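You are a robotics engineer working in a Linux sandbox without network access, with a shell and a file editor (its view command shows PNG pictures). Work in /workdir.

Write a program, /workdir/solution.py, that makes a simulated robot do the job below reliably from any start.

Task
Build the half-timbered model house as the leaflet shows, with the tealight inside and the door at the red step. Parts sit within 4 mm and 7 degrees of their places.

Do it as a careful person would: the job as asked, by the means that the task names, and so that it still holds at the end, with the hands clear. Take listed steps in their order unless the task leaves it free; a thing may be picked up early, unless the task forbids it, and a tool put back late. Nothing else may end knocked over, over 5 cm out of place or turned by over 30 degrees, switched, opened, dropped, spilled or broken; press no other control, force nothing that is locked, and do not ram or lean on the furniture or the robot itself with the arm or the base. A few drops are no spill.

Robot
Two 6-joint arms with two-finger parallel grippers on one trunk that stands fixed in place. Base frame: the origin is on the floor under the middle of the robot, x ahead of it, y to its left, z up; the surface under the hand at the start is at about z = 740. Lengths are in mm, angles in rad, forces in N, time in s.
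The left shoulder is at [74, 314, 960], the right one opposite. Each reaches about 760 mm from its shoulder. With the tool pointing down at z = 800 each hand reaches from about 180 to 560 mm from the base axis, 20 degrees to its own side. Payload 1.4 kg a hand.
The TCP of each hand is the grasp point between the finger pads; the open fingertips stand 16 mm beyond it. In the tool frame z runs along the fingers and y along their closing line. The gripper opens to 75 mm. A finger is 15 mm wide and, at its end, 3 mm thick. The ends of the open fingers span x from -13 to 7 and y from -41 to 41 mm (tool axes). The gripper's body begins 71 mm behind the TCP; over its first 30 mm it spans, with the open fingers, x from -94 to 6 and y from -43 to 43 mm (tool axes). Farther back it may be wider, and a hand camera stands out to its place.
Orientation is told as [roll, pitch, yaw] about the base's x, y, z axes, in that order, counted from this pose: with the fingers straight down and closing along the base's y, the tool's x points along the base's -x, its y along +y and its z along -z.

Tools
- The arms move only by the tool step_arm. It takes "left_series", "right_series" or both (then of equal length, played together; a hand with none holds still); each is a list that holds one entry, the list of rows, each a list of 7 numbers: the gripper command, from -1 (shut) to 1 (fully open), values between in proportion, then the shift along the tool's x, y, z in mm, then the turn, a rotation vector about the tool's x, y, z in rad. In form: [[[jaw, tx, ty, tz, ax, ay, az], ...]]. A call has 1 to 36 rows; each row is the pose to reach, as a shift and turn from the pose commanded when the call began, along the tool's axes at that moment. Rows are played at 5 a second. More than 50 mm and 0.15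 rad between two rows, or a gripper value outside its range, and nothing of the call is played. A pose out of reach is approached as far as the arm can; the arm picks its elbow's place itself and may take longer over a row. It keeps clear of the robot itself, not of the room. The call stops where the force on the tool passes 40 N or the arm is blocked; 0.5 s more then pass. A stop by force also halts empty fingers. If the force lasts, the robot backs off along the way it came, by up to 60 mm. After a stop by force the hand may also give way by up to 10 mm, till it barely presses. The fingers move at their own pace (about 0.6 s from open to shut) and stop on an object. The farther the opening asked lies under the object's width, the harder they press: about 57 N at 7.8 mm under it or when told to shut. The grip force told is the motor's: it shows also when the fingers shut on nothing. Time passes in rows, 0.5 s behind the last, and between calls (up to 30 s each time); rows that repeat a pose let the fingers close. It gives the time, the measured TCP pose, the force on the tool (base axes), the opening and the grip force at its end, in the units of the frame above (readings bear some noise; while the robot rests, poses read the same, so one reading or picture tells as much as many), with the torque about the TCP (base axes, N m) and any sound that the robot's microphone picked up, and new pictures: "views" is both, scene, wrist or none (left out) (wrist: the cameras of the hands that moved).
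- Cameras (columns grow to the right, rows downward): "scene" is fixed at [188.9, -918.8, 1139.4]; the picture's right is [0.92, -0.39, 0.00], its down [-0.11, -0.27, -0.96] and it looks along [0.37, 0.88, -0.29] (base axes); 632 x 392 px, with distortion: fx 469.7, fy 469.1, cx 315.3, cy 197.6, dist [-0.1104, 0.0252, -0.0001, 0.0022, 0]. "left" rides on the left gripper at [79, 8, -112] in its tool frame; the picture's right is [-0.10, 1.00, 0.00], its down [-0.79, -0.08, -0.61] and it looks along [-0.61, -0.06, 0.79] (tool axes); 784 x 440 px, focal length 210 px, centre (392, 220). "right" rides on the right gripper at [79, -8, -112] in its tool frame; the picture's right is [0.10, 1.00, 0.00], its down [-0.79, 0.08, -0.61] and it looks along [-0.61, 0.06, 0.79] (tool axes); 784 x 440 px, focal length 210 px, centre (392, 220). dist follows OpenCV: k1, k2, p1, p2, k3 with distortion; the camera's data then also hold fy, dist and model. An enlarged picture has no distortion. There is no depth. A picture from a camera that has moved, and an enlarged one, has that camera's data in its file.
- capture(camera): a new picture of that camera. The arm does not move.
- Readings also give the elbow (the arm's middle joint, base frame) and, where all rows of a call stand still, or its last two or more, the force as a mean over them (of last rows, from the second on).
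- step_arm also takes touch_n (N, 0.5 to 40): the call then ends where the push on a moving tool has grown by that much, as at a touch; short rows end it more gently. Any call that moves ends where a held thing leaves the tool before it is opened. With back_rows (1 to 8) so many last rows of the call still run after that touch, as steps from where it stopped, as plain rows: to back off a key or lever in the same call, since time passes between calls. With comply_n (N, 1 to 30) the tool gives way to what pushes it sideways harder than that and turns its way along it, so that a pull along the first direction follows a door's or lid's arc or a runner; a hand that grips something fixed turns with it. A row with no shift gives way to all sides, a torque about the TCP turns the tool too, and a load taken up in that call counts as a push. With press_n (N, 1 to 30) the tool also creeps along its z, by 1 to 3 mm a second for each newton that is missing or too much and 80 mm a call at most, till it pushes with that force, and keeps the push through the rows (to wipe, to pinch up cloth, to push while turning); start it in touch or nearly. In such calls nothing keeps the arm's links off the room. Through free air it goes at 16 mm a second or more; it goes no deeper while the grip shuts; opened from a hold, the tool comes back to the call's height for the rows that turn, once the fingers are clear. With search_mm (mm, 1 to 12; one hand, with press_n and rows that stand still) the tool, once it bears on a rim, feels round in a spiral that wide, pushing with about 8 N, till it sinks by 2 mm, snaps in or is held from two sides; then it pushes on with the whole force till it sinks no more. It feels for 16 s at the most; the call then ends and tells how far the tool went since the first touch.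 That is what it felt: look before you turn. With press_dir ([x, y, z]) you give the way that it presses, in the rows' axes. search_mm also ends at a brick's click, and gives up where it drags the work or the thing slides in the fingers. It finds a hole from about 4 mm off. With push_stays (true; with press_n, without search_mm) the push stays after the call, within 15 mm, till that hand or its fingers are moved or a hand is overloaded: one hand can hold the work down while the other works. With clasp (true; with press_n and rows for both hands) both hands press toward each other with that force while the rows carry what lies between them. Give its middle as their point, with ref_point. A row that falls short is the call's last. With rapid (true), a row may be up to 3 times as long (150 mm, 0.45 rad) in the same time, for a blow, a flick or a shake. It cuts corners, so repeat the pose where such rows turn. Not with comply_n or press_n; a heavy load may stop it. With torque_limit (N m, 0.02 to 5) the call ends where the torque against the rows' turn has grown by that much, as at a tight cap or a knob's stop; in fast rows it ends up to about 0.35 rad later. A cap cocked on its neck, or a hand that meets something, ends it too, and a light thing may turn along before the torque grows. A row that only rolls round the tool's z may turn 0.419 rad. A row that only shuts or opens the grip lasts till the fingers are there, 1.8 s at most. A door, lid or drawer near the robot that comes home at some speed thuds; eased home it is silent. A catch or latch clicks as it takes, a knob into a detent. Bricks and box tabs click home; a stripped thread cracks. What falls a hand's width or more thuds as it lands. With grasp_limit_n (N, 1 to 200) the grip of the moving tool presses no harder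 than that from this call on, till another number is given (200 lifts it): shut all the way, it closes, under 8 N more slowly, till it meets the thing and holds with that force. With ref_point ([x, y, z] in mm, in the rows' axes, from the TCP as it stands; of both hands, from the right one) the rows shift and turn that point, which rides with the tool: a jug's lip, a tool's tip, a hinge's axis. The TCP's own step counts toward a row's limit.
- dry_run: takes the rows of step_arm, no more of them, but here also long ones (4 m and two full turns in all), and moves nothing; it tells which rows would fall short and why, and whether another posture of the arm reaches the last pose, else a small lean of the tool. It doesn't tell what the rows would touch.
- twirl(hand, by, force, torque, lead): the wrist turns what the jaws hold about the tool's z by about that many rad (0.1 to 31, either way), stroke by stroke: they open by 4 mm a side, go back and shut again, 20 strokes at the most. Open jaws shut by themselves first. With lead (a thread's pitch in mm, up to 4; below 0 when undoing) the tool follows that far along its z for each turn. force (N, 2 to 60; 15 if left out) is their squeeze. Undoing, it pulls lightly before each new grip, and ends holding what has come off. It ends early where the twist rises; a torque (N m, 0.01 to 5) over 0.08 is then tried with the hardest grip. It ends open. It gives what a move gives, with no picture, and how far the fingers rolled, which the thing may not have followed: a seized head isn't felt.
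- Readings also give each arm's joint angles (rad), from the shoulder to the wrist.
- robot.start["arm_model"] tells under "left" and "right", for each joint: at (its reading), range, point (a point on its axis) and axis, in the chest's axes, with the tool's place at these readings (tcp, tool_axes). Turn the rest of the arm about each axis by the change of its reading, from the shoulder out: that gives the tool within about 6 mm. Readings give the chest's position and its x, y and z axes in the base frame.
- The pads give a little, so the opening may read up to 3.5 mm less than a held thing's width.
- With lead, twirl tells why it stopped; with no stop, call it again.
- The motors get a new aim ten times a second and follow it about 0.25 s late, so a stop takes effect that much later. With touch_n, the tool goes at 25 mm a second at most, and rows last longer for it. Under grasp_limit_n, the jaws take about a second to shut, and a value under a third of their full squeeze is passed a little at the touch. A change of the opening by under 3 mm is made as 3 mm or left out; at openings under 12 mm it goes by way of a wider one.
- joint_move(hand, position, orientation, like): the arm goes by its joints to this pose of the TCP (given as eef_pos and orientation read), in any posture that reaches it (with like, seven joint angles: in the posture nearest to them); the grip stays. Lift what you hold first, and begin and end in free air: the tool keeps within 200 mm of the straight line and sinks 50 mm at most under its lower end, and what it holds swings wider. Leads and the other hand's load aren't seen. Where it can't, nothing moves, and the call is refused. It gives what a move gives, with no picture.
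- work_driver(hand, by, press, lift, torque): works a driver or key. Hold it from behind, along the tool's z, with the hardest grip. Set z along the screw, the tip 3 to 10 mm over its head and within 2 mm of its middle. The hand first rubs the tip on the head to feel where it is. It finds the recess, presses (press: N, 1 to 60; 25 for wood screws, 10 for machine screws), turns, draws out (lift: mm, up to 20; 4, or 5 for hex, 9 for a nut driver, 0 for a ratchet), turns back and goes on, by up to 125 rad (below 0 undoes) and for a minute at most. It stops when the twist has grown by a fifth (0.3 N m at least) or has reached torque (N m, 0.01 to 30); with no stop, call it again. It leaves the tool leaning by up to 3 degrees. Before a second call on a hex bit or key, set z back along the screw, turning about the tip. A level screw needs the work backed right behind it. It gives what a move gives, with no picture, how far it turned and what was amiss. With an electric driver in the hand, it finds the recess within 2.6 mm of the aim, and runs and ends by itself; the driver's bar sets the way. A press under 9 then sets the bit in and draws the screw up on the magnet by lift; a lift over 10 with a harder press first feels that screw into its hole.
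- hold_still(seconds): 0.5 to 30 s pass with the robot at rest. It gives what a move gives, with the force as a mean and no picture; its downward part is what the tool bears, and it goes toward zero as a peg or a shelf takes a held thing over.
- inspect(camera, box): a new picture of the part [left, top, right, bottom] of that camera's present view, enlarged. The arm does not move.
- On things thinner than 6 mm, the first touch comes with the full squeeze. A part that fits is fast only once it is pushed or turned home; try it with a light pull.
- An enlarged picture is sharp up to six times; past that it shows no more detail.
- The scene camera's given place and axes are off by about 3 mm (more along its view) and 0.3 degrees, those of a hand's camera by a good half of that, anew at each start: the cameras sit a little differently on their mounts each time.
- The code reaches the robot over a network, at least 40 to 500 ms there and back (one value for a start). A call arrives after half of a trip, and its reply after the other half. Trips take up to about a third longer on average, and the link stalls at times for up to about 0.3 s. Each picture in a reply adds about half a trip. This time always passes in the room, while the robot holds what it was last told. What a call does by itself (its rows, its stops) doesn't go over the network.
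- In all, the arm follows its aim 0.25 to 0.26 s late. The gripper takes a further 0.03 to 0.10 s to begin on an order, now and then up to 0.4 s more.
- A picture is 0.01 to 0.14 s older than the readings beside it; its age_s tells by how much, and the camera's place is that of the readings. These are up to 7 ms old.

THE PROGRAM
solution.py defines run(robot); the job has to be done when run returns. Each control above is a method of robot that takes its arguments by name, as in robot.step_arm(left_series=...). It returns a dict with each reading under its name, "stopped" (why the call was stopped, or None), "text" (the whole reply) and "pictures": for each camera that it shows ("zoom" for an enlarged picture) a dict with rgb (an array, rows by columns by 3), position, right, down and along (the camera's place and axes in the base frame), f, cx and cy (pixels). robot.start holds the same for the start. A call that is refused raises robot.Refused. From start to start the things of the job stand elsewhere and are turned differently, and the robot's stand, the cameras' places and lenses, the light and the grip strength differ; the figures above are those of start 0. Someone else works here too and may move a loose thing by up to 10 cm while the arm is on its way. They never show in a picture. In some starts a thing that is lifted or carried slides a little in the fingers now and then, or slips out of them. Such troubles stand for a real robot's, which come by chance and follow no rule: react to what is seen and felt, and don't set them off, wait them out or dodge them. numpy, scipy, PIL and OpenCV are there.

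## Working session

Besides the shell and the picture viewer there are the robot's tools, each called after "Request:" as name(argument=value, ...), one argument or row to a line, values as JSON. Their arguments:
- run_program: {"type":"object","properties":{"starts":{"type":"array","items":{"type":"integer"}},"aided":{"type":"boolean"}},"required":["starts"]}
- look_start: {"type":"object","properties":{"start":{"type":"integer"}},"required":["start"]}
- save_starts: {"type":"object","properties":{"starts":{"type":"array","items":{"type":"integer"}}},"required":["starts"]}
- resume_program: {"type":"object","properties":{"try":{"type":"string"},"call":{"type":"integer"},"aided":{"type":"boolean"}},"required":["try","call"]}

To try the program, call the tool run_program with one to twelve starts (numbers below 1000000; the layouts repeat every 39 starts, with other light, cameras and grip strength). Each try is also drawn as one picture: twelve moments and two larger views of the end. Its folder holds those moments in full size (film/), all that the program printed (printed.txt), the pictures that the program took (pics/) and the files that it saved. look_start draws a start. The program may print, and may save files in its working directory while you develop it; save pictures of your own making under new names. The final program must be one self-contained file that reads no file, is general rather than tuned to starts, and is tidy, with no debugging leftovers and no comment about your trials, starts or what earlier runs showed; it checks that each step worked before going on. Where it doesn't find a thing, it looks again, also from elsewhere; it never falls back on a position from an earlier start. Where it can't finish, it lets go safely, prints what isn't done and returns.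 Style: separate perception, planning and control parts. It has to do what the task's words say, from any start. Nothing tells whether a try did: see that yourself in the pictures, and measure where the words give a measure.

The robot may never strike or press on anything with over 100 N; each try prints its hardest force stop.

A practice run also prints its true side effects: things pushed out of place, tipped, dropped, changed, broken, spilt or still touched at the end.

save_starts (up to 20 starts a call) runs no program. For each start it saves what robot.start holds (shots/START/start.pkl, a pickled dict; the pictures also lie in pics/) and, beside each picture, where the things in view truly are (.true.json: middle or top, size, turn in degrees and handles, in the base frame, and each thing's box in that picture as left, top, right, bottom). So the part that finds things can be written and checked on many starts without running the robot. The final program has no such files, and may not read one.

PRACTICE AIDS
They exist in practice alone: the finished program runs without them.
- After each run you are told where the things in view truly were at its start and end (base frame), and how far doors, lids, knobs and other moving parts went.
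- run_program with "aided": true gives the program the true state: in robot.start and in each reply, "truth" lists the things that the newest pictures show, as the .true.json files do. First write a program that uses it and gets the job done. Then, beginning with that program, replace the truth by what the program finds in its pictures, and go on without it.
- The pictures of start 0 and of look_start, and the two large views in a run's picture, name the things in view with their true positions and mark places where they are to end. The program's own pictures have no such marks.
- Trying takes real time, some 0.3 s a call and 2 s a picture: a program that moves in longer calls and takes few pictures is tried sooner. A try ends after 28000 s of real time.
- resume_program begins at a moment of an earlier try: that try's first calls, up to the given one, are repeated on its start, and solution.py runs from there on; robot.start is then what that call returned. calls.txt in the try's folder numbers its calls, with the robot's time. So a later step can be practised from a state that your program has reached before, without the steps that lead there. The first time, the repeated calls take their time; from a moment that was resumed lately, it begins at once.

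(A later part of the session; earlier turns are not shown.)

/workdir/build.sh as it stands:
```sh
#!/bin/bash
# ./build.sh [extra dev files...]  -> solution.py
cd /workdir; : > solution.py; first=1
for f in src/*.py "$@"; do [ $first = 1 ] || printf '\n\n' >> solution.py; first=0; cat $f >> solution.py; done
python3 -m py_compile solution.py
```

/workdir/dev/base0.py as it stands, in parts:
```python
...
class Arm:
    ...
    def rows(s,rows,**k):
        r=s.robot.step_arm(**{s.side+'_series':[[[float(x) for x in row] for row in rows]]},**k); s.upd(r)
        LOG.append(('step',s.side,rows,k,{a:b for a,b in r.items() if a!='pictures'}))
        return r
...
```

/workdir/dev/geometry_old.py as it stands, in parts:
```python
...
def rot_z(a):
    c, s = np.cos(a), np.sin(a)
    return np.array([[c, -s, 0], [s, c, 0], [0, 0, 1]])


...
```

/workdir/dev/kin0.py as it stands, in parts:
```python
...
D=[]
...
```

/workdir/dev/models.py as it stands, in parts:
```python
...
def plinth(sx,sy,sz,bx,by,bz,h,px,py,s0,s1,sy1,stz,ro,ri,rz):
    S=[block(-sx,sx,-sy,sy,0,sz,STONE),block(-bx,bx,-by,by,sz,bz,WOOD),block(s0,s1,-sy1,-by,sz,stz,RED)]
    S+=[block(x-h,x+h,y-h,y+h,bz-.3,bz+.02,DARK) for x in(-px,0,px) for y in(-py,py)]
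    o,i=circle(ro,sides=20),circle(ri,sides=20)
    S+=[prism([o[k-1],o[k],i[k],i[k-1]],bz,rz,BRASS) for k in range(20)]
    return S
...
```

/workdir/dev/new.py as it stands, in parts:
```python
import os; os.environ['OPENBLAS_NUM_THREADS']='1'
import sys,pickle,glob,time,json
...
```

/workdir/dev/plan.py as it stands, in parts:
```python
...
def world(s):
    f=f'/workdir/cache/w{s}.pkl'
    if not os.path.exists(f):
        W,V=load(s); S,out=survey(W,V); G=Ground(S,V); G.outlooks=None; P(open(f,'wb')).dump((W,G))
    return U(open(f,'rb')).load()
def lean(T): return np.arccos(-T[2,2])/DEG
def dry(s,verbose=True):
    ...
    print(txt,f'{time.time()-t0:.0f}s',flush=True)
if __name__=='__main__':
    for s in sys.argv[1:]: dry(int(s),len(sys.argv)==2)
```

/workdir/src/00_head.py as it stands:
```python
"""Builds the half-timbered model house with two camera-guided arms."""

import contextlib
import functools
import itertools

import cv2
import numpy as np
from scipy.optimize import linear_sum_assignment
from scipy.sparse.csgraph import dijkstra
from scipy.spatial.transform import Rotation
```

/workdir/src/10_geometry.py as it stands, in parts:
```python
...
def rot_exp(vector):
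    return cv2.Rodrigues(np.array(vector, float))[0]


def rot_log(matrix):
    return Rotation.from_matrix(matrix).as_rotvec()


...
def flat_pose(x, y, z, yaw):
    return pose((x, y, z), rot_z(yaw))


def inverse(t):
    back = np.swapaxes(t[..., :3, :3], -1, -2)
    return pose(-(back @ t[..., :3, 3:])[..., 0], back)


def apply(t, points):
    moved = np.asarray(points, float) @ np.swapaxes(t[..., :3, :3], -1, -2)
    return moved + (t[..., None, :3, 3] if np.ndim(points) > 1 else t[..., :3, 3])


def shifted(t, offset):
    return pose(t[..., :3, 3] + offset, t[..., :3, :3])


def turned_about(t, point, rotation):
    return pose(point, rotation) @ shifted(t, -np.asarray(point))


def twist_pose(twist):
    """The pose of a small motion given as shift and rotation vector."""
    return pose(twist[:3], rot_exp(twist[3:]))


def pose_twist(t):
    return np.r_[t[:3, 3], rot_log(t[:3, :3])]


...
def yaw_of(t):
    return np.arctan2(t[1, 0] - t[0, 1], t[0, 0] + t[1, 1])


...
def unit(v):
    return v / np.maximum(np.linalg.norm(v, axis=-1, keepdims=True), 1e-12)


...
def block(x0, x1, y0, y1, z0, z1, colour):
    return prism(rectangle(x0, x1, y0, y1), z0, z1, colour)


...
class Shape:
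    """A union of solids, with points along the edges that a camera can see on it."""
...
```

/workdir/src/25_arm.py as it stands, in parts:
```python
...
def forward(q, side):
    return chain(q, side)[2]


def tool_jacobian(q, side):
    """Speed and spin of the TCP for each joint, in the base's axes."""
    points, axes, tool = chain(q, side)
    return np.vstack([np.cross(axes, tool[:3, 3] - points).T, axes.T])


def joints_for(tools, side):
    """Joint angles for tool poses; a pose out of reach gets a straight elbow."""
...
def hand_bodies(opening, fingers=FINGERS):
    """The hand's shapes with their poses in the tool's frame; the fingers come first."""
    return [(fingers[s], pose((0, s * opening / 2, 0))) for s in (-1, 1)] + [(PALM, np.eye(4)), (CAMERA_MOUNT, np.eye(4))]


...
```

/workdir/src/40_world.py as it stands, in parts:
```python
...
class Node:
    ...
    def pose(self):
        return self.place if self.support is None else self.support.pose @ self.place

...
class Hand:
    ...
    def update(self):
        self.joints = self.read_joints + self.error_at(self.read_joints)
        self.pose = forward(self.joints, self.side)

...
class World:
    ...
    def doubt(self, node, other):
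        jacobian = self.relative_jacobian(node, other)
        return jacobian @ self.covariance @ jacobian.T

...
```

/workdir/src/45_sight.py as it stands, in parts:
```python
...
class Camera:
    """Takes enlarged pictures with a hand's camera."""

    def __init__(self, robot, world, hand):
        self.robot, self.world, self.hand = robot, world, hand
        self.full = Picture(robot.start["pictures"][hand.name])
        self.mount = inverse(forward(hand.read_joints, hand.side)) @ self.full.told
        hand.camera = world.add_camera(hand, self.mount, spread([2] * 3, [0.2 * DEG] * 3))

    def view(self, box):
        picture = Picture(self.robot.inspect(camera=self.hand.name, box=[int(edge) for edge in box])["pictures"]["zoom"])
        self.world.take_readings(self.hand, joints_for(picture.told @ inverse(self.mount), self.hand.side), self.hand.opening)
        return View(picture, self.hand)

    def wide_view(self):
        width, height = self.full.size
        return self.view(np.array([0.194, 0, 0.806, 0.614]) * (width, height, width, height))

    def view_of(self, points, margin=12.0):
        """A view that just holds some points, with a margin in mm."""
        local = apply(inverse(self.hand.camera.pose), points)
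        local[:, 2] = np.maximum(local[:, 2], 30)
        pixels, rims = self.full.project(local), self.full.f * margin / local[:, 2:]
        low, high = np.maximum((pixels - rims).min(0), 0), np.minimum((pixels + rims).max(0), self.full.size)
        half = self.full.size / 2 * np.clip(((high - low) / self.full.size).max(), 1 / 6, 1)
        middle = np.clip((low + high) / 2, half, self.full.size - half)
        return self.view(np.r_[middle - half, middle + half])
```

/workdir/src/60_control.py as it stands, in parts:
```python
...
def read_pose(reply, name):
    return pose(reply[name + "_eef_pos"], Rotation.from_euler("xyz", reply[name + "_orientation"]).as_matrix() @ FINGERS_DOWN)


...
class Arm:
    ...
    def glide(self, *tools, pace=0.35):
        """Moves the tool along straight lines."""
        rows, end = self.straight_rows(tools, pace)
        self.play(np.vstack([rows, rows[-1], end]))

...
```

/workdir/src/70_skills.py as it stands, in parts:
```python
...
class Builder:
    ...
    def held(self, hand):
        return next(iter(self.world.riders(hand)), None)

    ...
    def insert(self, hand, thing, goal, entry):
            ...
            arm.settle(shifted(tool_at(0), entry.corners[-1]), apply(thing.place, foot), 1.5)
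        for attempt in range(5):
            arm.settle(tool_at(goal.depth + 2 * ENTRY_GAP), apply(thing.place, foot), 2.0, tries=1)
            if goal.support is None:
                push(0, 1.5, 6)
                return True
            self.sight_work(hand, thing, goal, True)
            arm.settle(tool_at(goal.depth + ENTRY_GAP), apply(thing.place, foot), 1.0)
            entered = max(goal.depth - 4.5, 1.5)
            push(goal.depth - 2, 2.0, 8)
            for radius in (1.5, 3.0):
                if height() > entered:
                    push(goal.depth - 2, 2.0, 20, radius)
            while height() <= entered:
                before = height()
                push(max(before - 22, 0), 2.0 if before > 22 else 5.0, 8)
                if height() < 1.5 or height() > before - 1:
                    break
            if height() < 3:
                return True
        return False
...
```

```bash
cd /workdir; cat > dev/hook.py <<'E'
# ---------------- development only: logging ----------------
import pickle as _pickle, time as _time, traceback as _tb, os as _os, builtins as _bi
class _P(_pickle.Pickler):
    def persistent_id(s,o): return o.name if isinstance(o,Kind) else None
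class _Dev: t=0.0; n=0; pics=0; calls=[]; builder=None; out=None; snap=True; truth=None; said=[]
def _tr(*a):
    _Dev.out.write(f'{_Dev.t:6.1f} c{_Dev.n:<4d}'+' '.join(str(x) for x in a)+'\n'); _Dev.out.flush()
def print(*a): _tr('PRINT',*a); _Dev.said.append(f'{_Dev.t:.0f}s '+' '.join(map(str,a)))
def _v(x,d=1): return '['+' '.join(f'{a:.{d}f}' for a in x)+']'
def _tw(T): t=pose_twist(T); return _v(t[:3])+_v(t[3:]/DEG)
def _f(p): return '(%.0f,%.0f,%.0f y%.0f)'%(*p[:3,3],yaw_of(p)/DEG)
class _Proxy:
    def __init__(s,r): s._r=r; s.start=r.start; s.Refused=r.Refused
    def __getattr__(s,name):
        def call(**k):
            try: r=getattr(s._r,name)(**k)
            except s.Refused as e: _tr('REFUSED',name,e); raise
            _Dev.n+=1; _Dev.t=r.get('time_s',_Dev.t)
            if r.get('truth'): _Dev.truth=r['truth']
            if r.get('stopped'): _tr('STOPPED',r['stopped'])
            snd=[l for l in r.get('text','').split('\n') if 'sound' in l.lower() or 'heard' in l.lower()]
            if snd: _tr('SOUND',snd)
            if name=='inspect': _Dev.last=r['pictures']['zoom']
            _Dev.calls.append(dict(n=_Dev.n,name=name,args=k,reply={a:b for a,b in r.items() if a!='pictures'}))
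            return r
        return call
def _wrap(cls,name,before=None,after=None):
    f=getattr(cls,name)
    def g(*a,**k):
        if before: before(*a,**k)
        r=f(*a,**k)
        if after: after(r,*a,**k)
        return r
    setattr(cls,name,g)
def _snap(v,c,box):
    _Dev.pics+=1
    if _Dev.snap:
        _os.makedirs('snap',exist_ok=True); d=dict(_Dev.last); d['rgb']=cv2.imencode('.png',d['rgb'],[cv2.IMWRITE_PNG_COMPRESSION,1])[1]
        with open(f'snap/{_Dev.n:04d}.pkl','wb') as f: _P(f).dump((c.world,c.hand.name,d,_Dev.truth))
    _tr('  view',c.hand.name,f'zoom {v.picture.f/210:.1f}')
_wrap(Camera,'view',after=_snap)
_wrap(Arm,'play',after=lambda r,a,*x,**k:_Dev.calls[-1].update(side=a.hand.name,command=joints_for(a.command,a.hand.side),read=a.hand.read_joints,true=a.hand.joints,sag=a.sag))
def _fit(fit,s,v,t,cov=None):
    if s.world.hands[0].tint is not None and _Dev.builder.planner is not None:
        _tr(f'    fit {t.kind.name} q{fit.quality:.2f} n{fit.count}',_tw(inverse(t.pose)@v.hand.camera.pose@fit.place),'' if cov is None else 'wide')
_wrap(Sight,'fit',after=_fit)
_wrap(Arm,'settle',after=lambda r,a,tool,point=(0,0,0),*x,**k:_tr('  settle miss',_v(apply(a.hand.pose,point)-apply(tool,point)),_v(rot_log(a.hand.pose[:3,:3]@tool[:3,:3].T)/DEG),'sag',_v(a.sag*1e3,0)))
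def _pressed(r,a,tools,force,*x,**k):
    t=_Dev.builder.held(a.hand); rep=_Dev.calls[-1]['reply']
    _tr('  press',len(tools),_tw(inverse(_Dev.goal.pose)@t.pose) if t else '','F',rep[a.hand.name+'_force'],'w',a.hand.opening); _Dev.calls[-1]['press']=force
_wrap(Arm,'press',after=_pressed)
_wrap(Arm,'set_jaw',after=lambda r,a,o,**k:_tr('  jaw',f'{o:.0f} ->',a.hand.opening,'grip',_Dev.calls[-1]['reply'].get(a.hand.name+'_grasp_force')))
_wrap(Arm,'glide',after=lambda r,a,*t,**k:_tr('  glide miss',_v(a.hand.pose[:3,3]-t[-1][:3,3]),'w',a.hand.opening))
_wrap(Arm,'travel',after=lambda r,a,c,*x,**k:_tr('  travel',a.hand.name,len(c),_v(a.hand.pose[:3,3],0),'w',a.hand.opening))
_wrap(Room,'route',after=lambda r,*a:r[1]>0 and _tr('  ROUTE DIP',r[1]))
_wrap(Builder,'__init__',after=lambda r,b,robot:setattr(_Dev,'builder',b))
def _surveyed(r,b):
    _tr('SURVEY',*[t.kind.name[:6]+_f(t.pose) for t in b.world.things if t.support is None])
    g=b.planner.ground; o,g.outlooks=g.outlooks,None
    with open('world.pkl','wb') as f: _P(f).dump((b.world,g))
    g.outlooks=o
_wrap(Builder,'survey',after=_surveyed)
_wrap(Builder,'slide',before=lambda b,p:_tr('SLIDE',p.hand.name,_f(p.path[0]),_f(p.path[-1])),after=lambda r,b,p:_tr('SLID',_f(b.plinth.pose)))
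_wrap(Builder,'take',before=lambda b,t,k:_tr('TAKE',t.kind.name,k.hand.name,_f(t.pose),f'cost {k.cost:.1f} lean {np.arccos(-(t.pose@k.station)[2,2])/DEG:.0f} slack {gap(k.grip,k.station)[1]/DEG:.0f}','grip',_v(apply(k.grip,(0,0,PAD))),f'cpu {_time.process_time():.0f}'))
def _set(b,t,s,*a): _Dev.goal=s.goal; _tr('SET',t.kind.name,_f(s.goal.pose),f'cost {s.cost:.1f}','' if s.goal.final else 'REST')
_wrap(Builder,'set_down',before=_set)
_wrap(Builder,'sight_work',after=lambda r,b,h,t,g,*a:_tr('  work',_tw(inverse(g.pose)@t.pose),'sd',_v(np.sqrt(np.diag(b.world.doubt(t,g.support)))*[1,1,1,57,57,57],2)))
_wrap(Builder,'confirm',after=lambda r,b,h,t,g:_tr('DONE',t.kind.name,_tw(inverse(g.pose)@t.pose)))
_run=run
def run(robot):
    _Dev.out=open('trace.txt','w')
    try: _run(_Proxy(robot))
    except Exception: _tr(_tb.format_exc()); _Dev.said.append(_tb.format_exc()[-400:])
    finally:
        _pickle.dump(_Dev.calls,open('calls.pkl','wb'))
        b=_Dev.builder; _tr('END'); _bi.print(f'built {sum(t.built for t in b.world.things)} t {_Dev.t:.0f} pics {_Dev.pics} cpu {_time.process_time():.0f}',' | '.join(_Dev.said)[-600:])
E
cat > dev/mock.py <<'E'
"""kinematic stand-in for the robot: python3 dev/mock.py LAYOUT [event=callno ...]"""
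import os; os.environ['OPENBLAS_NUM_THREADS']='1'
exec(open('/workdir/dev/plan.py').read().split("def lean")[0])
class Mock:
    class Refused(Exception): pass
    def __init__(s,n,events={}):
        W,G=world(n); s.rng=np.random.default_rng(n); s.t=0; s.events=events; s.grabs=0
        s.things=W.things; s.plinth=W.things[0]
        for t in s.things:
            if t.support is None: t.place=flat_pose(*t.pose[:2,3],TABLE_Z+t.kind.stand,yaw_of(t.pose))
        s.h={h.name:h for h in W.hands}; s.mount={}; s.cmd={}; s.held={}
        for h in W.hands:
            h.errors[-6:]=0; s.mount[h.name]=h.camera.place@twist_pose(s.rng.normal(size=6)*[1,1,1,.002,.002,.002]); h.read_joints=np.array([-.5,.1,1.6,1.4,1.57,-.5]); h.update(); s.cmd[h.name]=forward(h.read_joints,h.side); h.opening=75.
        s.start=s.reply(); s.start['pictures']={n:s.render(n,[0,0,784,440]) for n in s.h}
    def reply(s,stopped=None):
        r=dict(stopped=stopped,text='',time_s=s.t)
        for n,h in s.h.items():
            T=forward(h.read_joints,h.side); r[n+'_eef_pos']=T[:3,3].tolist(); r[n+'_orientation']=Rotation.from_matrix(T[:3,:3]@FINGERS_DOWN).as_euler('xyz').tolist(); r[n+'_width']=round(h.opening,1); r[n+'_force']=[0,0,0]
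        return r
    def render(s,n,box):
        h=s.h[n]; z=784/(box[2]-box[0]); f=210*z; c=(np.array([392,220])-box[:2])*z; cam=h.camera.pose; back=inverse(cam); K=2
        im=np.full((440*K,784*K,3),140,np.uint8); D=np.zeros((440*K,784*K),np.float32)
        bodies=[(t.kind.shape,t.pose) for t in s.things]+[(sh,o.pose@p) for o in s.h.values() for sh,p in hand_bodies(o.opening) if sh is not CAMERA_MOUNT or o is not h]+[(TOP,np.eye(4))]
        for sh,p in bodies:
            T=back@p
            for so in sh.solids:
                P=apply(T,so.corners)
                for face,pl in zip(so.faces,so.planes):
                    nrm=T[:3,:3]@pl[:3]; d=nrm@P[face[0]]
                    if d>=0: continue
                    Q=P[face]
                    if Q[:,2].max()<5: continue
                    if Q[:,2].min()<5:
                        R=[]
                        for a,b in zip(Q,np.roll(Q,-1,0)):
                            if a[2]>=5: R.append(a)
                            if (a[2]>=5)!=(b[2]>=5): R.append(a+(b-a)*(5-a[2])/(b[2]-a[2]))
                        Q=np.array(R)
                    u=(f*Q[:,:2]/Q[:,2:]+c)*K-.5; lo=np.maximum(np.floor(u.min(0)),0).astype(int); hi=np.minimum(np.ceil(u.max(0))+1,(784*K,440*K)).astype(int)
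                    if (hi<=lo).any(): continue
                    X=np.arange(lo[0],hi[0],dtype=np.float32)[None]; Y=np.arange(lo[1],hi[1],dtype=np.float32)[:,None]
                    e=np.roll(u,-1,0)-u; sg=np.sign((u[:,0]*e[:,1]-u[:,1]*e[:,0]).sum()); m=True
                    for a,b in zip(u.astype(np.float32),(e*sg).astype(np.float32)): m=m&(b[0]*(Y-a[1])>=b[1]*(X-a[0]))
                    w=np.float32(nrm/d); inv=(w[0]*((X+.5)/K-np.float32(c[0]))/f+w[2])+w[1]*((Y+.5)/K-np.float32(c[1]))/f
                    Dv=D[lo[1]:hi[1],lo[0]:hi[0]]; m&=inv>Dv; Dv[m]=inv[m]
                    im[lo[1]:hi[1],lo[0]:hi[0]][m]=np.array(list(COLOURS.values())[so.colour])*(.78+.25*(p[:3,:3]@pl[:3])@[.4,.25,.88])
        told=forward(h.read_joints,h.side)@s.mount[n]
        return dict(rgb=cv2.resize(im,(784,440),interpolation=cv2.INTER_AREA),f=f,cx=c[0],cy=c[1],position=told[:3,3],right=told[:3,0],down=told[:3,1],along=told[:3,2])
    def inspect(s,camera,box): s.t+=.4; return dict(pictures=dict(zoom=s.render(camera,np.array(box,float))),text='',stopped=None)
    def joint_move(s,hand,position,orientation):
        s.cmd[hand]=pose(position,Rotation.from_euler('xyz',orientation).as_matrix()@FINGERS_DOWN); s.t+=1; return s.reply()
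    def seats(s,t):
        out=[(s.plinth,pl@tu) for st in LEAFLET for k,pl in st if k is t.kind for tu in k.turns]
        return out+[(r,pl@pose(rotation=rot_z(a*np.pi/2))) for r in s.things for k,pl in RACKED.get(r.kind,()) if k.depth==t.kind.depth for a in range(4)]
    def let_go(s,n,rest=None):
        t=s.held.pop(n); T=t.pose
        for sup,pl in s.seats(t) if rest is None else ():
            d,a=gap(T,sup.pose@pl)
            if d<9 and a<20*DEG: t.support,t.place=sup,pl; return
        t.support,t.place=None,flat_pose(*T[:2,3],0,yaw_of(T))@(pose((0,0,TABLE_Z+t.kind.stand)) if rest is None else rest)
    def step_arm(s,**k):
        n='left' if 'left_series' in k else 'right'; h=s.h[n]; rows=np.array(k[n+'_series'][0]); assert len(rows)<=36; last=c0=s.cmd[n]
        for r in rows:
            T=c0@twist_pose(r[1:]); d,a=gap(last,T); assert d<=50 and a<=.15 and abs(r[0])<=1,(d,a,r); last=T
        s.cmd[n]=T; h.read_joints=joints_for(T,h.side)+s.rng.normal(size=6)*.0007; h.update(); s.t+=.8+.2*len(rows); want=(rows[-1,0]+1)*37.5
        if n in s.held:
            t=s.held[n]; s.moves+=1
            if want>h.opening: s.let_go(n); h.opening=want
            else:
                ev=s.events.get(f'g{s.grabs}m{s.moves}')
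                if ev=='slide': t.place=pose((0,0,PAD))@twist_pose(np.array([2,0,3,0,.12,0]))@pose((0,0,-PAD))@t.place
                if ev=='drop':
                    R=[r for r in rests_of(t.kind)] if 'rests_of' in globals() else [None]
                    s.let_go(n,R[s.rng.integers(len(R))]); t.place=shifted(t.place,(0,-170*np.sign(t.place[1,3]-50) if np.hypot(*(t.pose-s.plinth.pose)[:2,3])<170 else 0,0)); h.opening=0; return s.reply('the held thing left the tool')
                low=max([-(inverse(sup.pose@pl)@t.pose)[2,3] for sup,pl in s.seats(t) if gap(t.pose,sup.pose@pl)[0]<25 and gap(t.pose,sup.pose@pl)[1]<.4]+[TABLE_Z+t.kind.stand-t.pose[2,3] if t.kind.stand!=10 else 0])
                if low>0: h.read_joints=joints_for(shifted(T,low*t.pose[:3,2]),h.side); h.update()
        elif want<1 and h.opening>1:
            h.opening=0; best=None
            for t in s.things:
                T=inverse(h.pose)@t.pose
                if np.linalg.norm(T[:3,3])>130: continue
                for pt,ang,w,_ in t.kind.holds or ([((0,0,BOARD_Z+9),None,RING_WIDTH,0)] if t is s.plinth else []):
                    d=apply(T,pt)-(0,0,PAD); ax=np.array([0,1.,0]) if ang is None else T[:3,:3]@(ang if np.ndim(ang) else [np.cos(ang),np.sin(ang),0])
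                    c=np.linalg.norm(d)+8*(1-abs(ax[1]))
                    if c<12 and (best is None or c<best[0]): best=c,t,T,d,ax*np.sign(ax[1]),w
            if best:
                c,t,T,d,ax,w=best; cr=np.cross(ax,[0,1,0]); t.support=h; t.place=shifted(turned_about(T,d+(0,0,PAD),rot_exp(unit(cr)*np.arcsin(np.linalg.norm(cr)))),(0,-d[1],0)); s.held[n]=t; h.opening=w-1.5; s.grabs+=1; s.moves=0
                ev=s.events.get(f'g{s.grabs}')
                if ev: o=s.things[int(ev)]; o.place=shifted(turned_about(o.place,o.place[:3,3],rot_z(.3)),(-30,45,0))
        else: h.opening=want
        return s.reply()
TOP=Shape([block(150,990,-620,730,700,740,TABLE)])
if __name__=='__main__':
    exec(open('/workdir/dev/hook.py').read()); _Dev.snap='snap' in sys.argv
    n=int(sys.argv[1]); os.makedirs(f'/workdir/mock/{n}',exist_ok=True); os.chdir(f'/workdir/mock/{n}')
    m=Mock(n,dict(a.split('=') for a in sys.argv[2:] if '=' in a)); run(m)
    _bi.print('truly on plinth:',sum(t.support is m.plinth for t in m.things))
E
time python3 dev/mock.py 0; head -70 mock/0/trace.txt
```

```text
built 0 t 19 pics 5 cpu 7 linth, plan.station, plan.approach)
    ~~~~~~~~~~~~~~^^^^^^^^^^^^^^^^^^^^^^^^^^^^^^^^^^^^^^^^^^^
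  File "/workdir/src/70_skills.py", line 148, in reach_for
    arm.glide(*[above] * (gap(hand.pose, above)[0] > 3), shifted(thing.pose @ station, unit(approach.corners[-1]) * 6))
               ~~~~~~~~^~~~~~~~~~~~~~~~~~~~~~~~~~~~~~~~
TypeError: can't multiply sequence by non-int of type 'numpy.bool'

truly on plinth: 0
   3.2 c2     travel left 2 [330 300 1015] w 75.0
   3.2 c3     view left zoom 1.6
   6.8 c5     travel right 2 [330 -300 1015] w 75.0
   6.8 c6     view right zoom 1.6
   9.4 c7     travel left 2 [430 300 1105] w 75.0
   9.4 c8     view left zoom 1.6
  12.0 c9     travel right 2 [430 -300 1105] w 75.0
  12.0 c10    view right zoom 1.6
  12.0 c10  SURVEY plinth(399,58,740 y152) panel (464,306,740 y-100) post r(407,481,740 y2) timber(451,-176,740 y-105) roof h(629,368,745 y-90) roof h(601,-204,745 y-90) gable(421,-348,740 y-55) gable(720,-409,740 y91) ridge (636,69,746 y69) chimne(641,-71,740 y-16) tealig(658,225,740 y-6)
  12.0 c10  SLIDE left (399,58,740 y152) (332,76,740 y168)
  15.8 c11    travel right 2 [222 -301 889] w 75.0
  19.0 c12    travel left 2 [399 58 812] w 70.2
  19.0 c13    view left zoom 1.6
  19.0 c13      fit plinth q0.95 n873 [-0.1 0.2 0.5][-0.3 0.1 0.0] 
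  19.0 c13      fit plinth q0.95 n874 [-0.1 0.2 0.5][-0.3 0.1 0.0] wide
  19.0 c13  Traceback (most recent call last):
  File "<string>", line 72, in run
  File "/workdir/src/80_job.py", line 37, in run
    builder.slide(plan)
    ~~~~~~~~~~~~~^^^^^^
  File "<string>", line 31, in g
  File "/workdir/src/70_skills.py", line 155, in slide
    self.reach_for(hand, plinth, plan.station, plan.approach)
    ~~~~~~~~~~~~~~^^^^^^^^^^^^^^^^^^^^^^^^^^^^^^^^^^^^^^^^^^^
  File "/workdir/src/70_skills.py", line 148, in reach_for
    arm.glide(*[above] * (gap(hand.pose, above)[0] > 3), shifted(thing.pose @ station, unit(approach.corners[-1]) * 6))
               ~~~~~~~~^~~~~~~~~~~~~~~~~~~~~~~~~~~~~~~~
TypeError: can't multiply sequence by non-int of type 'numpy.bool'

  19.0 c13  END
real	0m6.997s
user	0m6.342s
sys	0m0.438s
```

```bash
cd /workdir; python3 - <<'E'
p='src/70_skills.py'; s=open(p).read()
s=s.replace('''        arm.glide(*[above] * (gap(hand.pose, above)[0] > 3), shifted(thing.pose @ station, unit(approach.corners[-1]) * 6))
''','''        arm.glide(above, shifted(thing.pose @ station, unit(approach.corners[-1]) * 6))
''')
open(p,'w').write(s)
E
(time python3 dev/mock.py 0) 2>&1 & python3 dev/mock.py 1; wait; sed -n 12,100p mock/0/trace.txt
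```

```text
built 0 t 63 pics 15 cpu 16 63s the tealight stands 30.5 mm and 2 degrees off | 63s Not done: the tealight, and all that follows it.
truly on plinth: 0
built 0 t 74 pics 19 cpu 25 66s the tealight stands 11.5 mm and 3 degrees off | 69s the tealight isn't in its place | 71s the tealight isn't in its place | 73s the tealight isn't in its place | 74s the tealight isn't in its place | 74s Not done: the tealight, and all that follows it.
truly on plinth: 0

real	0m25.216s
user	0m24.575s
sys	0m0.442s
  19.0 c12    travel left 2 [399 58 812] w 70.2
  19.0 c13    view left zoom 1.6
  19.0 c13      fit plinth q0.95 n873 [-0.1 0.2 0.5][-0.3 0.1 0.0] 
  19.0 c13      fit plinth q0.95 n874 [-0.1 0.2 0.5][-0.3 0.1 0.0] wide
  21.2 c14    glide miss [-0.3 -0.4 -0.4] w 70.2
  21.2 c15    view left zoom 1.5
  21.2 c15      fit plinth q0.92 n857 [-0.1 -0.0 0.1][-0.1 0.0 0.0] 
  21.2 c15      fit plinth q0.92 n856 [-0.1 -0.0 0.1][-0.1 0.0 0.0] wide
  24.0 c16    settle miss [-0.1 0.3 -0.1] [-0.0 0.1 0.0] sag [0 -0 -0 -0 0 0]
  25.8 c17    press 4  F [0, 0, 0] w 70.2
  27.0 c18    jaw 0 -> 44.7 grip None
  31.6 c21    jaw 70 -> 70.2 grip None
  33.4 c22    glide miss [0.2 -0.1 -0.3] w 70.2
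  33.4 c23    view left zoom 1.6
  33.4 c23      fit plinth q0.92 n878 [4.8 -2.8 0.5][-0.1 0.1 0.1] 
  33.4 c23      fit plinth q0.92 n877 [4.8 -2.8 0.5][-0.1 0.1 0.1] wide
  33.4 c23  SLID (326,78,740 y168)
  33.4 c23  TAKE tealight left (659,224,740 y-6) cost 1.4 lean 40 slack 0 grip [0.0 0.0 19.0] cpu 11
  38.2 c24    travel left 3 [657 228 808] w 62.0
  38.2 c25    view left zoom 3.6
  38.2 c25      fit tealight q0.76 n312 [-1.1 -0.1 -0.6][-0.0 -0.1 -1.2] 
  38.2 c25      fit tealight q0.76 n312 [-1.1 -0.1 -0.6][-0.0 -0.0 -5.3] wide
  40.6 c26    glide miss [0.2 -0.3 0.4] w 62.0
  40.6 c27    view left zoom 3.6
  40.6 c27      fit tealight q0.78 n349 [0.2 -0.1 -0.0][-0.0 -0.0 -0.6] 
  40.6 c27      fit tealight q0.78 n349 [0.2 -0.1 -0.0][0.0 -0.0 -1.1] wide
  43.6 c28    settle miss [0.2 0.7 0.1] [0.0 -0.0 0.1] sag [1 -0 0 -0 0 0]
  44.8 c29    jaw 0 -> 36.5 grip None
  46.8 c30    glide miss [0.1 -0.9 -0.2] w 36.5
  46.8 c30  SET tealight (326,78,765 y-42) cost 1.1 
  50.0 c31    travel left 2 [325 83 814] w 36.5
  50.0 c32    view left zoom 1.3
  50.0 c32      fit plinth q0.82 n853 [-0.5 0.3 0.5][0.0 0.1 -0.0] 
  50.0 c32      fit plinth q0.82 n853 [-0.5 0.3 0.5][0.0 0.1 -0.0] wide
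  50.0 c32      fit tealight q0.78 n145 [-0.2 0.3 0.2][-0.0 -0.1 0.0] 
  50.0 c32      fit tealight q0.78 n146 [-0.1 0.2 0.1][-0.1 -0.1 -0.0] wide
  50.0 c33    view right zoom 3.7
  50.0 c33      fit plinth q0.83 n828 [-0.1 0.1 0.1][0.0 -0.1 -0.2] 
  50.0 c33      fit plinth q0.83 n828 [-0.1 0.1 0.1][0.0 -0.1 -0.2] wide
  50.0 c33      fit tealight q0.75 n151 [0.1 -0.1 -0.2][0.4 0.2 0.0] 
  50.0 c33      fit tealight q0.75 n151 [0.1 -0.2 -0.1][0.6 0.4 0.0] wide
  50.0 c33    work [-0.2 0.1 23.7][0.2 0.1 0.0] sd [0.23 0.29 0.15 0.33 0.31 0.52]
  53.4 c34    settle miss [-0.4 -0.0 -0.3] [0.1 0.1 -0.0] sag [0 -1 0 -0 -0 -0]
  53.4 c35    view left zoom 2.8
  53.4 c35      fit plinth q0.86 n603 [-0.1 0.0 -0.0][-0.1 0.0 0.0] 
  53.4 c35      fit plinth q0.86 n604 [-0.1 0.0 -0.0][-0.1 0.0 0.0] wide
  53.4 c35      fit tealight q0.74 n283 [0.0 -0.0 0.0][-0.1 0.0 -0.3] 
  53.4 c35      fit tealight q0.75 n283 [0.0 -0.0 0.0][-0.1 -0.0 -0.2] wide
  53.4 c36    view right zoom 3.7
  53.4 c36      fit plinth q0.83 n757 [0.0 -0.0 0.0][0.0 0.0 -0.0] 
  53.4 c36      fit plinth q0.83 n757 [0.0 -0.0 0.0][0.0 0.0 -0.0] wide
  53.4 c36      fit tealight q0.80 n146 [-0.0 0.0 0.0][-0.0 -0.0 -0.0] 
  53.4 c36      fit tealight q0.81 n147 [-0.0 0.0 0.0][-0.0 -0.0 -0.0] wide
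  53.4 c36    work [-0.4 -0.4 8.7][-0.1 0.1 -0.2] sd [0.16 0.19 0.12 0.19 0.17 0.50]
  56.6 c37    settle miss [0.2 0.4 -0.1] [0.0 0.0 0.1] sag [1 -1 -0 -0 -0 -0]
  59.2 c38    press 8 [-4.7 0.8 -0.3][0.4 1.0 0.2] F [0, 0, 0] w 36.5
  61.8 c39    press 8 [-11.9 2.2 0.1][1.0 2.6 0.6] F [0, 0, 0] w 36.5
  64.0 c41    jaw 56 -> 56.0 grip None
  65.6 c42    glide miss [-0.5 -0.4 -0.1] w 56.0
  65.6 c43    view left zoom 1.5
  65.6 c43      fit plinth q0.74 n821 [-0.1 -0.0 0.1][-0.0 0.0 -0.0] 
  65.6 c43      fit plinth q0.74 n821 [-0.1 -0.0 0.1][-0.0 0.0 -0.0] wide
  65.6 c43      fit tealight q0.10 n188 [0.8 1.4 -1.0][1.9 1.1 0.0] 
  65.6 c43      fit tealight q0.35 n187 [10.4 0.0 4.0][1.7 -2.9 0.7] wide
  65.6 c44    view right zoom 3.6
  65.6 c44      fit plinth q0.72 n786 [0.0 -0.0 -0.0][0.0 -0.0 0.0] 
  65.6 c44      fit plinth q0.72 n787 [0.0 -0.0 -0.0][0.0 -0.0 0.0] wide
  65.6 c44      fit tealight q0.21 n142 [-3.6 -2.6 -4.2][0.9 2.1 0.4] 
  65.6 c44      fit tealight q0.19 n146 [-1.8 -3.1 -3.6][4.5 0.1 1.7] wide
  65.6 c44  PRINT the tealight stands 11.5 mm and 3 degrees off
  65.6 c44  TAKE tealight left (317,88,765 y-41) cost 0.7 lean 3 slack 0 grip [0.0 0.0 16.0] cpu 17
  69.4 c45    travel left 3 [319 85 820] w 62.0
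  69.4 c46    view left zoom 1.5
  69.4 c46      fit plinth q0.84 n838 [0.3 -0.4 -0.1][0.1 -0.0 0.0] 
  69.4 c46      fit plinth q0.84 n837 [0.3 -0.4 -0.1][0.1 -0.0 0.0] wide
  69.4 c46      fit tealight q0.26 n155 [2.6 1.3 -0.7][3.6 -0.2 0.1] 
  69.4 c46  PRINT the tealight isn't in its place
  69.4 c46  TAKE tealight left (318,88,765 y-41) cost 0.6 lean 3 slack 0 grip [0.0 0.0 16.0] cpu 19
  71.0 c47    travel left 2 [319 85 820] w 62.0
  71.0 c48    view left zoom 1.5
  71.0 c48      fit plinth q0.84 n837 [-0.0 -0.0 0.0][0.1 0.0 -0.0] 
  71.0 c48      fit plinth q0.84 n837 [-0.0 -0.0 0.0][0.1 0.0 -0.0] wide
  71.0 c48      fit tealight q0.25 n158 [2.6 1.3 -0.8][3.6 -0.2 0.1] 
  71.0 c48  PRINT the tealight isn't in its place
  71.0 c48  TAKE tealight left (317,88,765 y-41) cost 0.6 lean 3 slack 0 grip [0.0 0.0 16.0] cpu 22
  72.6 c49    travel left 2 [318 85 819] w 62.0
  72.6 c50    view left zoom 1.5
  72.6 c50      fit plinth q0.84 n834 [0.0 0.0 0.0][0.1 0.0 -0.0] 
  72.6 c50      fit plinth q0.84 n834 [0.0 0.0 0.0][0.1 0.0 -0.0] wide
```

```bash
cd /workdir; python3 - <<'E'
p='dev/mock.py'; s=open(p).read()
s=s.replace("if low>0: h.read_joints=joints_for(shifted(T,low*t.pose[:3,2]),h.side); h.update()",
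"""if low>0:
                    nr=t.pose[:3,2]; Jn=tool_jacobian(h.joints,h.side).T@np.r_[nr,np.cross(t.pose[:3,3]-h.pose[:3,3],nr)]; h.read_joints=h.read_joints+Jn/STIFFNESS*low/(Jn@(Jn/STIFFNESS)); h.update()""")
s=s.replace("if gap(t.pose,sup.pose@pl)[0]<25 and","if gap(t.pose,sup.pose@pl)[0]<40 and")
s=s.replace("[np.cos(ang),np.sin(ang),0])","[np.cos(ang),np.sin(ang),0])")
open(p,'w').write(s)
E
(time python3 dev/mock.py 0) 2>&1 & python3 dev/mock.py 1; wait; grep -E "TAKE|SET|DONE|PRINT" mock/0/trace.txt | tail -30
```

```text
built 4 t 287 pics 53 cpu 43 287s the corner post doesn't go into its place | 287s Not done: the corner post, and all that follows it.
truly on plinth: 4

real	0m43.602s
user	0m42.070s
sys	0m0.997s
built 16 t 633 pics 135 cpu 111 633s Not done: the ridge beam, and all that follows it.
truly on plinth: 16
  33.4 c23  TAKE tealight left (659,224,740 y-6) cost 1.4 lean 40 slack 0 grip [0.0 0.0 19.0] cpu 12
  46.8 c30  SET tealight (325,78,765 y-42) cost 1.1 
  65.8 c44  DONE tealight [-0.0 0.0 0.0][0.1 0.0 0.0]
  65.8 c44  TAKE corner post left (354,504,756 y2) cost 0.3 lean 10 slack 0 grip [0.0 0.0 60.0] cpu 17
  79.2 c51  SET corner post (242,50,765 y-12) cost 0.2 
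  99.8 c65  DONE corner post [0.2 -0.1 0.0][0.1 -0.0 0.7]
  99.8 c65  TAKE corner post left (357,452,756 y-88) cost 0.1 lean 0 slack 0 grip [0.0 0.0 60.0] cpu 23
 113.6 c72  SET corner post (408,107,765 y168) cost 0.2 
 134.4 c86  DONE corner post [0.0 -0.0 -0.0][-0.0 0.0 -0.2]
 134.4 c86  TAKE corner post left (407,506,756 y-88) cost 0.1 lean 0 slack 0 grip [0.0 0.0 60.0] cpu 29
 148.0 c93  SET corner post (389,19,765 y78) cost 0.2 
 172.6 c108 DONE corner post [0.1 0.1 0.0][0.0 -0.1 0.0]
 172.6 c108 TAKE corner post left (459,507,756 y2) cost 0.1 lean 0 slack 0 grip [0.0 0.0 60.0] cpu 34
 189.2 c116 SET corner post (261,138,765 y-102) cost 0.2 
 286.8 c154 PRINT the corner post doesn't go into its place
 286.8 c154 PRINT Not done: the corner post, and all that follows it.
```

```bash
cd /workdir; grep -v "fit " mock/0/trace.txt | grep -A22 "c116"; grep -E "TAKE|SET|DONE|PRINT" mock/1/trace.txt | tail -8; grep SURVEY mock/1/trace.txt;  grep -A42 "SET brick" mock/1/trace.txt | head -46
```

```text
 189.2 c116   glide miss [-0.1 -0.0 -0.2] w 18.5
 189.2 c116 SET corner post (261,138,765 y-102) cost 0.2 
 194.0 c117   travel left 3 [260 138 864] w 18.5
 194.0 c118   view left zoom 2.6
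 194.0 c119   view right zoom 3.3
 194.0 c119   work [-0.2 -0.2 30.8][-0.1 0.1 0.3] sd [0.23 0.16 0.31 0.15 0.16 0.28]
 197.4 c120   settle miss [-0.1 0.5 -0.1] [0.0 0.1 -0.1] sag [0 -1 0 -0 1 0]
 197.4 c121   view left zoom 4.4
 197.4 c122   view right zoom 3.7
 197.4 c122   work [-0.4 -0.2 15.8][-0.1 -0.0 -0.0] sd [0.15 0.13 0.22 0.10 0.12 0.16]
 200.6 c123   settle miss [-0.2 0.4 -0.2] [0.0 0.0 0.1] sag [0 -1 -0 -0 1 0]
 203.2 c124   press 8 [-1.2 -0.6 6.2][-0.1 0.3 0.1] F [0, 0, 0] w 18.5
 208.2 c125   press 20 [-0.9 -1.8 5.8][-0.4 0.2 0.0] F [0, 0, 0] w 18.5
 213.2 c126   press 20 [-1.4 -1.7 5.7][-0.3 0.4 -0.1] F [0, 0, 0] w 18.5
 215.8 c127   settle miss [-0.0 0.0 0.1] [-0.0 -0.0 0.0] sag [0 -0 -1 -0 1 0]
 215.8 c128   view left zoom 4.4
 215.8 c129   view right zoom 3.7
 215.8 c129   work [-0.1 -0.0 16.0][0.0 -0.0 0.0] sd [0.15 0.16 0.28 0.17 0.11 0.15]
 219.0 c130   settle miss [0.4 -0.4 0.1] [-0.0 -0.1 -0.0] sag [0 0 -1 1 0 -0]
 221.6 c131   press 8 [-1.9 -2.3 5.6][-0.5 0.4 0.0] F [0, 0, 0] w 18.5
 226.6 c132   press 20 [-1.6 -1.8 5.8][-0.3 0.4 -0.1] F [0, 0, 0] w 18.5
 231.6 c133   press 20 [-1.8 -1.4 5.9][-0.3 0.4 -0.0] F [0, 0, 0] w 18.5
 234.2 c134   settle miss [0.2 -0.4 0.0] [0.0 -0.0 -0.1] sag [-1 -1 0 0 0 0]
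 234.2 c135   view left zoom 4.4
 564.2 c342 DONE timber frame [-0.0 -0.1 0.0][0.0 -0.0 0.0]
 564.2 c342 TAKE gable right (388,-313,740 y-89) cost 0.5 lean 30 slack 0 grip [0.0 0.0 50.0] cpu 99
 580.2 c350 SET gable (477,-2,857 y-84) cost 0.2 
 599.4 c364 DONE gable [0.8 -0.2 0.1][-0.1 0.0 0.0]
 599.4 c364 TAKE gable right (752,-352,740 y67) cost 1.5 lean 60 slack 0 grip [0.0 0.0 50.0] cpu 106
 612.2 c371 SET gable (461,147,857 y96) cost 0.4 
 633.4 c385 DONE gable [-0.3 -0.0 0.1][0.0 0.1 -0.1]
 633.4 c385 PRINT Not done: the ridge beam, and all that follows it.
  12.0 c10  SURVEY plinth(472,72,740 y-84) panel (414,313,740 y-95) post r(413,502,740 y-1) timber(270,-122,740 y-6) roof h(559,-202,745 y-88) roof h(622,329,745 y-64) gable(755,-352,740 y67) gable(390,-314,740 y-90) ridge (587,80,746 y-92) chimne(667,-50,740 y52) tealig(676,78,740 y-16)
 375.6 c230 SET brick panel (461,147,765 y6) cost 0.1 
 380.0 c231   travel left 3 [459 147 957] w 4.5
 380.0 c232   view left zoom 1.7
 380.0 c232     fit plinth q0.82 n528 [0.5 -0.1 -0.2][-0.0 -0.1 -0.0] 
 380.0 c232     fit plinth q0.82 n528 [0.5 -0.1 -0.2][-0.0 -0.1 -0.0] wide
 380.0 c232     fit brick panel q0.74 n255 [-0.8 0.2 0.3][0.1 0.2 0.1] 
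 380.0 c232     fit brick panel q0.72 n252 [-1.0 0.3 0.6][0.1 0.2 0.1] wide
 380.0 c233   view right zoom 4.0
 380.0 c233     fit plinth q0.73 n413 [0.1 -0.0 -0.1][0.0 0.0 -0.0] 
 380.0 c233     fit plinth q0.73 n413 [0.1 -0.0 -0.1][0.0 0.0 -0.0] wide
 380.0 c233     fit brick panel q0.95 n687 [0.6 -0.3 -0.6][-0.2 -0.2 0.1] 
 380.0 c233     fit brick panel q0.95 n686 [0.7 -0.3 -0.6][-0.2 -0.2 0.1] wide
 380.0 c233   work [0.4 -0.3 122.8][0.1 -0.1 0.0] sd [0.22 0.20 0.13 0.13 0.12 0.13]
 383.2 c234   settle miss [0.3 0.6 -0.1] [0.1 -0.0 -0.0] sag [0 -0 0 -0 -0 1]
 386.2 c235   settle miss [-0.1 -0.5 0.4] [-0.1 -0.0 0.1] sag [0 1 0 -1 0 -0]
 386.2 c236   view left zoom 2.6
 386.2 c236     fit plinth q0.81 n491 [0.1 -0.0 0.1][-0.0 -0.0 -0.0] 
 386.2 c236     fit plinth q0.81 n492 [0.1 -0.0 0.1][-0.0 -0.0 -0.0] wide
 386.2 c236     fit brick panel q0.71 n334 [-0.2 -0.0 0.2][-0.0 0.0 -0.0] 
 386.2 c236     fit brick panel q0.71 n332 [-0.7 0.0 0.7][-0.0 0.1 -0.0] wide
 386.2 c237   view right zoom 4.0
 386.2 c237     fit plinth q0.73 n415 [0.0 -0.0 -0.1][-0.0 0.0 0.0] 
 386.2 c237     fit plinth q0.73 n418 [0.1 -0.1 -0.0][-0.0 0.0 -0.0] wide
 386.2 c237     fit brick panel q0.96 n534 [0.1 -0.0 -0.1][-0.1 -0.0 0.0] 
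 386.2 c237     fit brick panel q0.96 n534 [0.1 0.0 -0.1][-0.1 -0.0 0.0] wide
 386.2 c237   work [-0.2 -0.5 84.3][-0.1 -0.0 0.1] sd [0.17 0.16 0.12 0.10 0.09 0.11]
 389.4 c238   settle miss [-0.0 -0.1 0.1] [-0.0 -0.0 -0.0] sag [0 1 0 -1 1 -0]
 392.0 c239   press 8 [-3.7 2.3 69.1][0.5 1.0 -0.0] F [0, 0, 0] w 4.5
 394.6 c240   press 8 [-4.6 2.2 40.1][0.5 1.1 -0.0] F [0, 0, 0] w 4.5
 397.2 c241   press 8 [-4.4 1.9 11.9][0.4 0.9 -0.1] F [0, 0, 0] w 4.5
 399.8 c242   press 8 [0.6 -0.0 -0.3][0.0 -0.1 0.0] F [0, 0, 0] w 4.5
 402.0 c244   jaw 24 -> 24.0 grip None
 403.8 c245   glide miss [-0.4 -0.2 -0.6] w 24.0
 403.8 c246   view left zoom 2.0
 403.8 c246     fit plinth q0.78 n533 [0.1 0.1 -0.0][0.0 -0.1 -0.0] 
 403.8 c246     fit plinth q0.77 n537 [0.1 0.1 -0.1][0.0 -0.1 -0.0] wide
 403.8 c246     fit brick panel q0.82 n204 [-1.0 0.4 0.2][0.1 0.5 0.0] 
 403.8 c246     fit brick panel q0.83 n206 [-1.3 0.4 0.4][0.1 0.6 0.0] wide
 403.8 c247   view right zoom 3.9
 403.8 c247     fit plinth q0.77 n391 [0.1 -0.1 -0.0][0.0 0.0 0.0] 
 403.8 c247     fit plinth q0.77 n391 [0.1 -0.1 -0.0][0.0 0.0 0.0] wide
 403.8 c247     fit brick panel q0.97 n189 [-0.2 0.0 0.0][-0.0 -0.1 0.0] 
 403.8 c247     fit brick panel q0.97 n191 [-0.2 0.1 -0.0][-0.0 -0.1 0.1] wide
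--
 416.4 c254 SET brick panel (476,-2,765 y-174) cost 0.2 
 420.4 c255   travel left 3 [480 -2 957] w 4.5
```

```bash
cd /workdir; sed -i 's/entered = max(goal.depth - 4.5, 1.5)/entered = max(goal.depth - 3.8, 1.5)/; s/push(goal.depth - 2, 2.0, 8)/push(goal.depth - 3, 2.0, 8)/; s/push(goal.depth - 2, 2.0, 20, radius)/push(goal.depth - 3, 2.0, 20, radius)/' src/70_skills.py
sed -i 's/^import contextlib/import os\n\nos.environ.setdefault("OPENBLAS_NUM_THREADS", "1")\n\nimport contextlib/' src/00_head.py
cat >> dev/hook.py <<'E'
E
cat > dev/first.py <<'E'
LEAFLET_ALL=LEAFLET
_bp=build_parts
def build_parts(b,kind,places):
    if kind not in (TEALIGHT,CORNER_POST): return 1
    return _bp(b,kind,places)
E
./build.sh dev/hook.py dev/first.py
```

```text
(no output)
```

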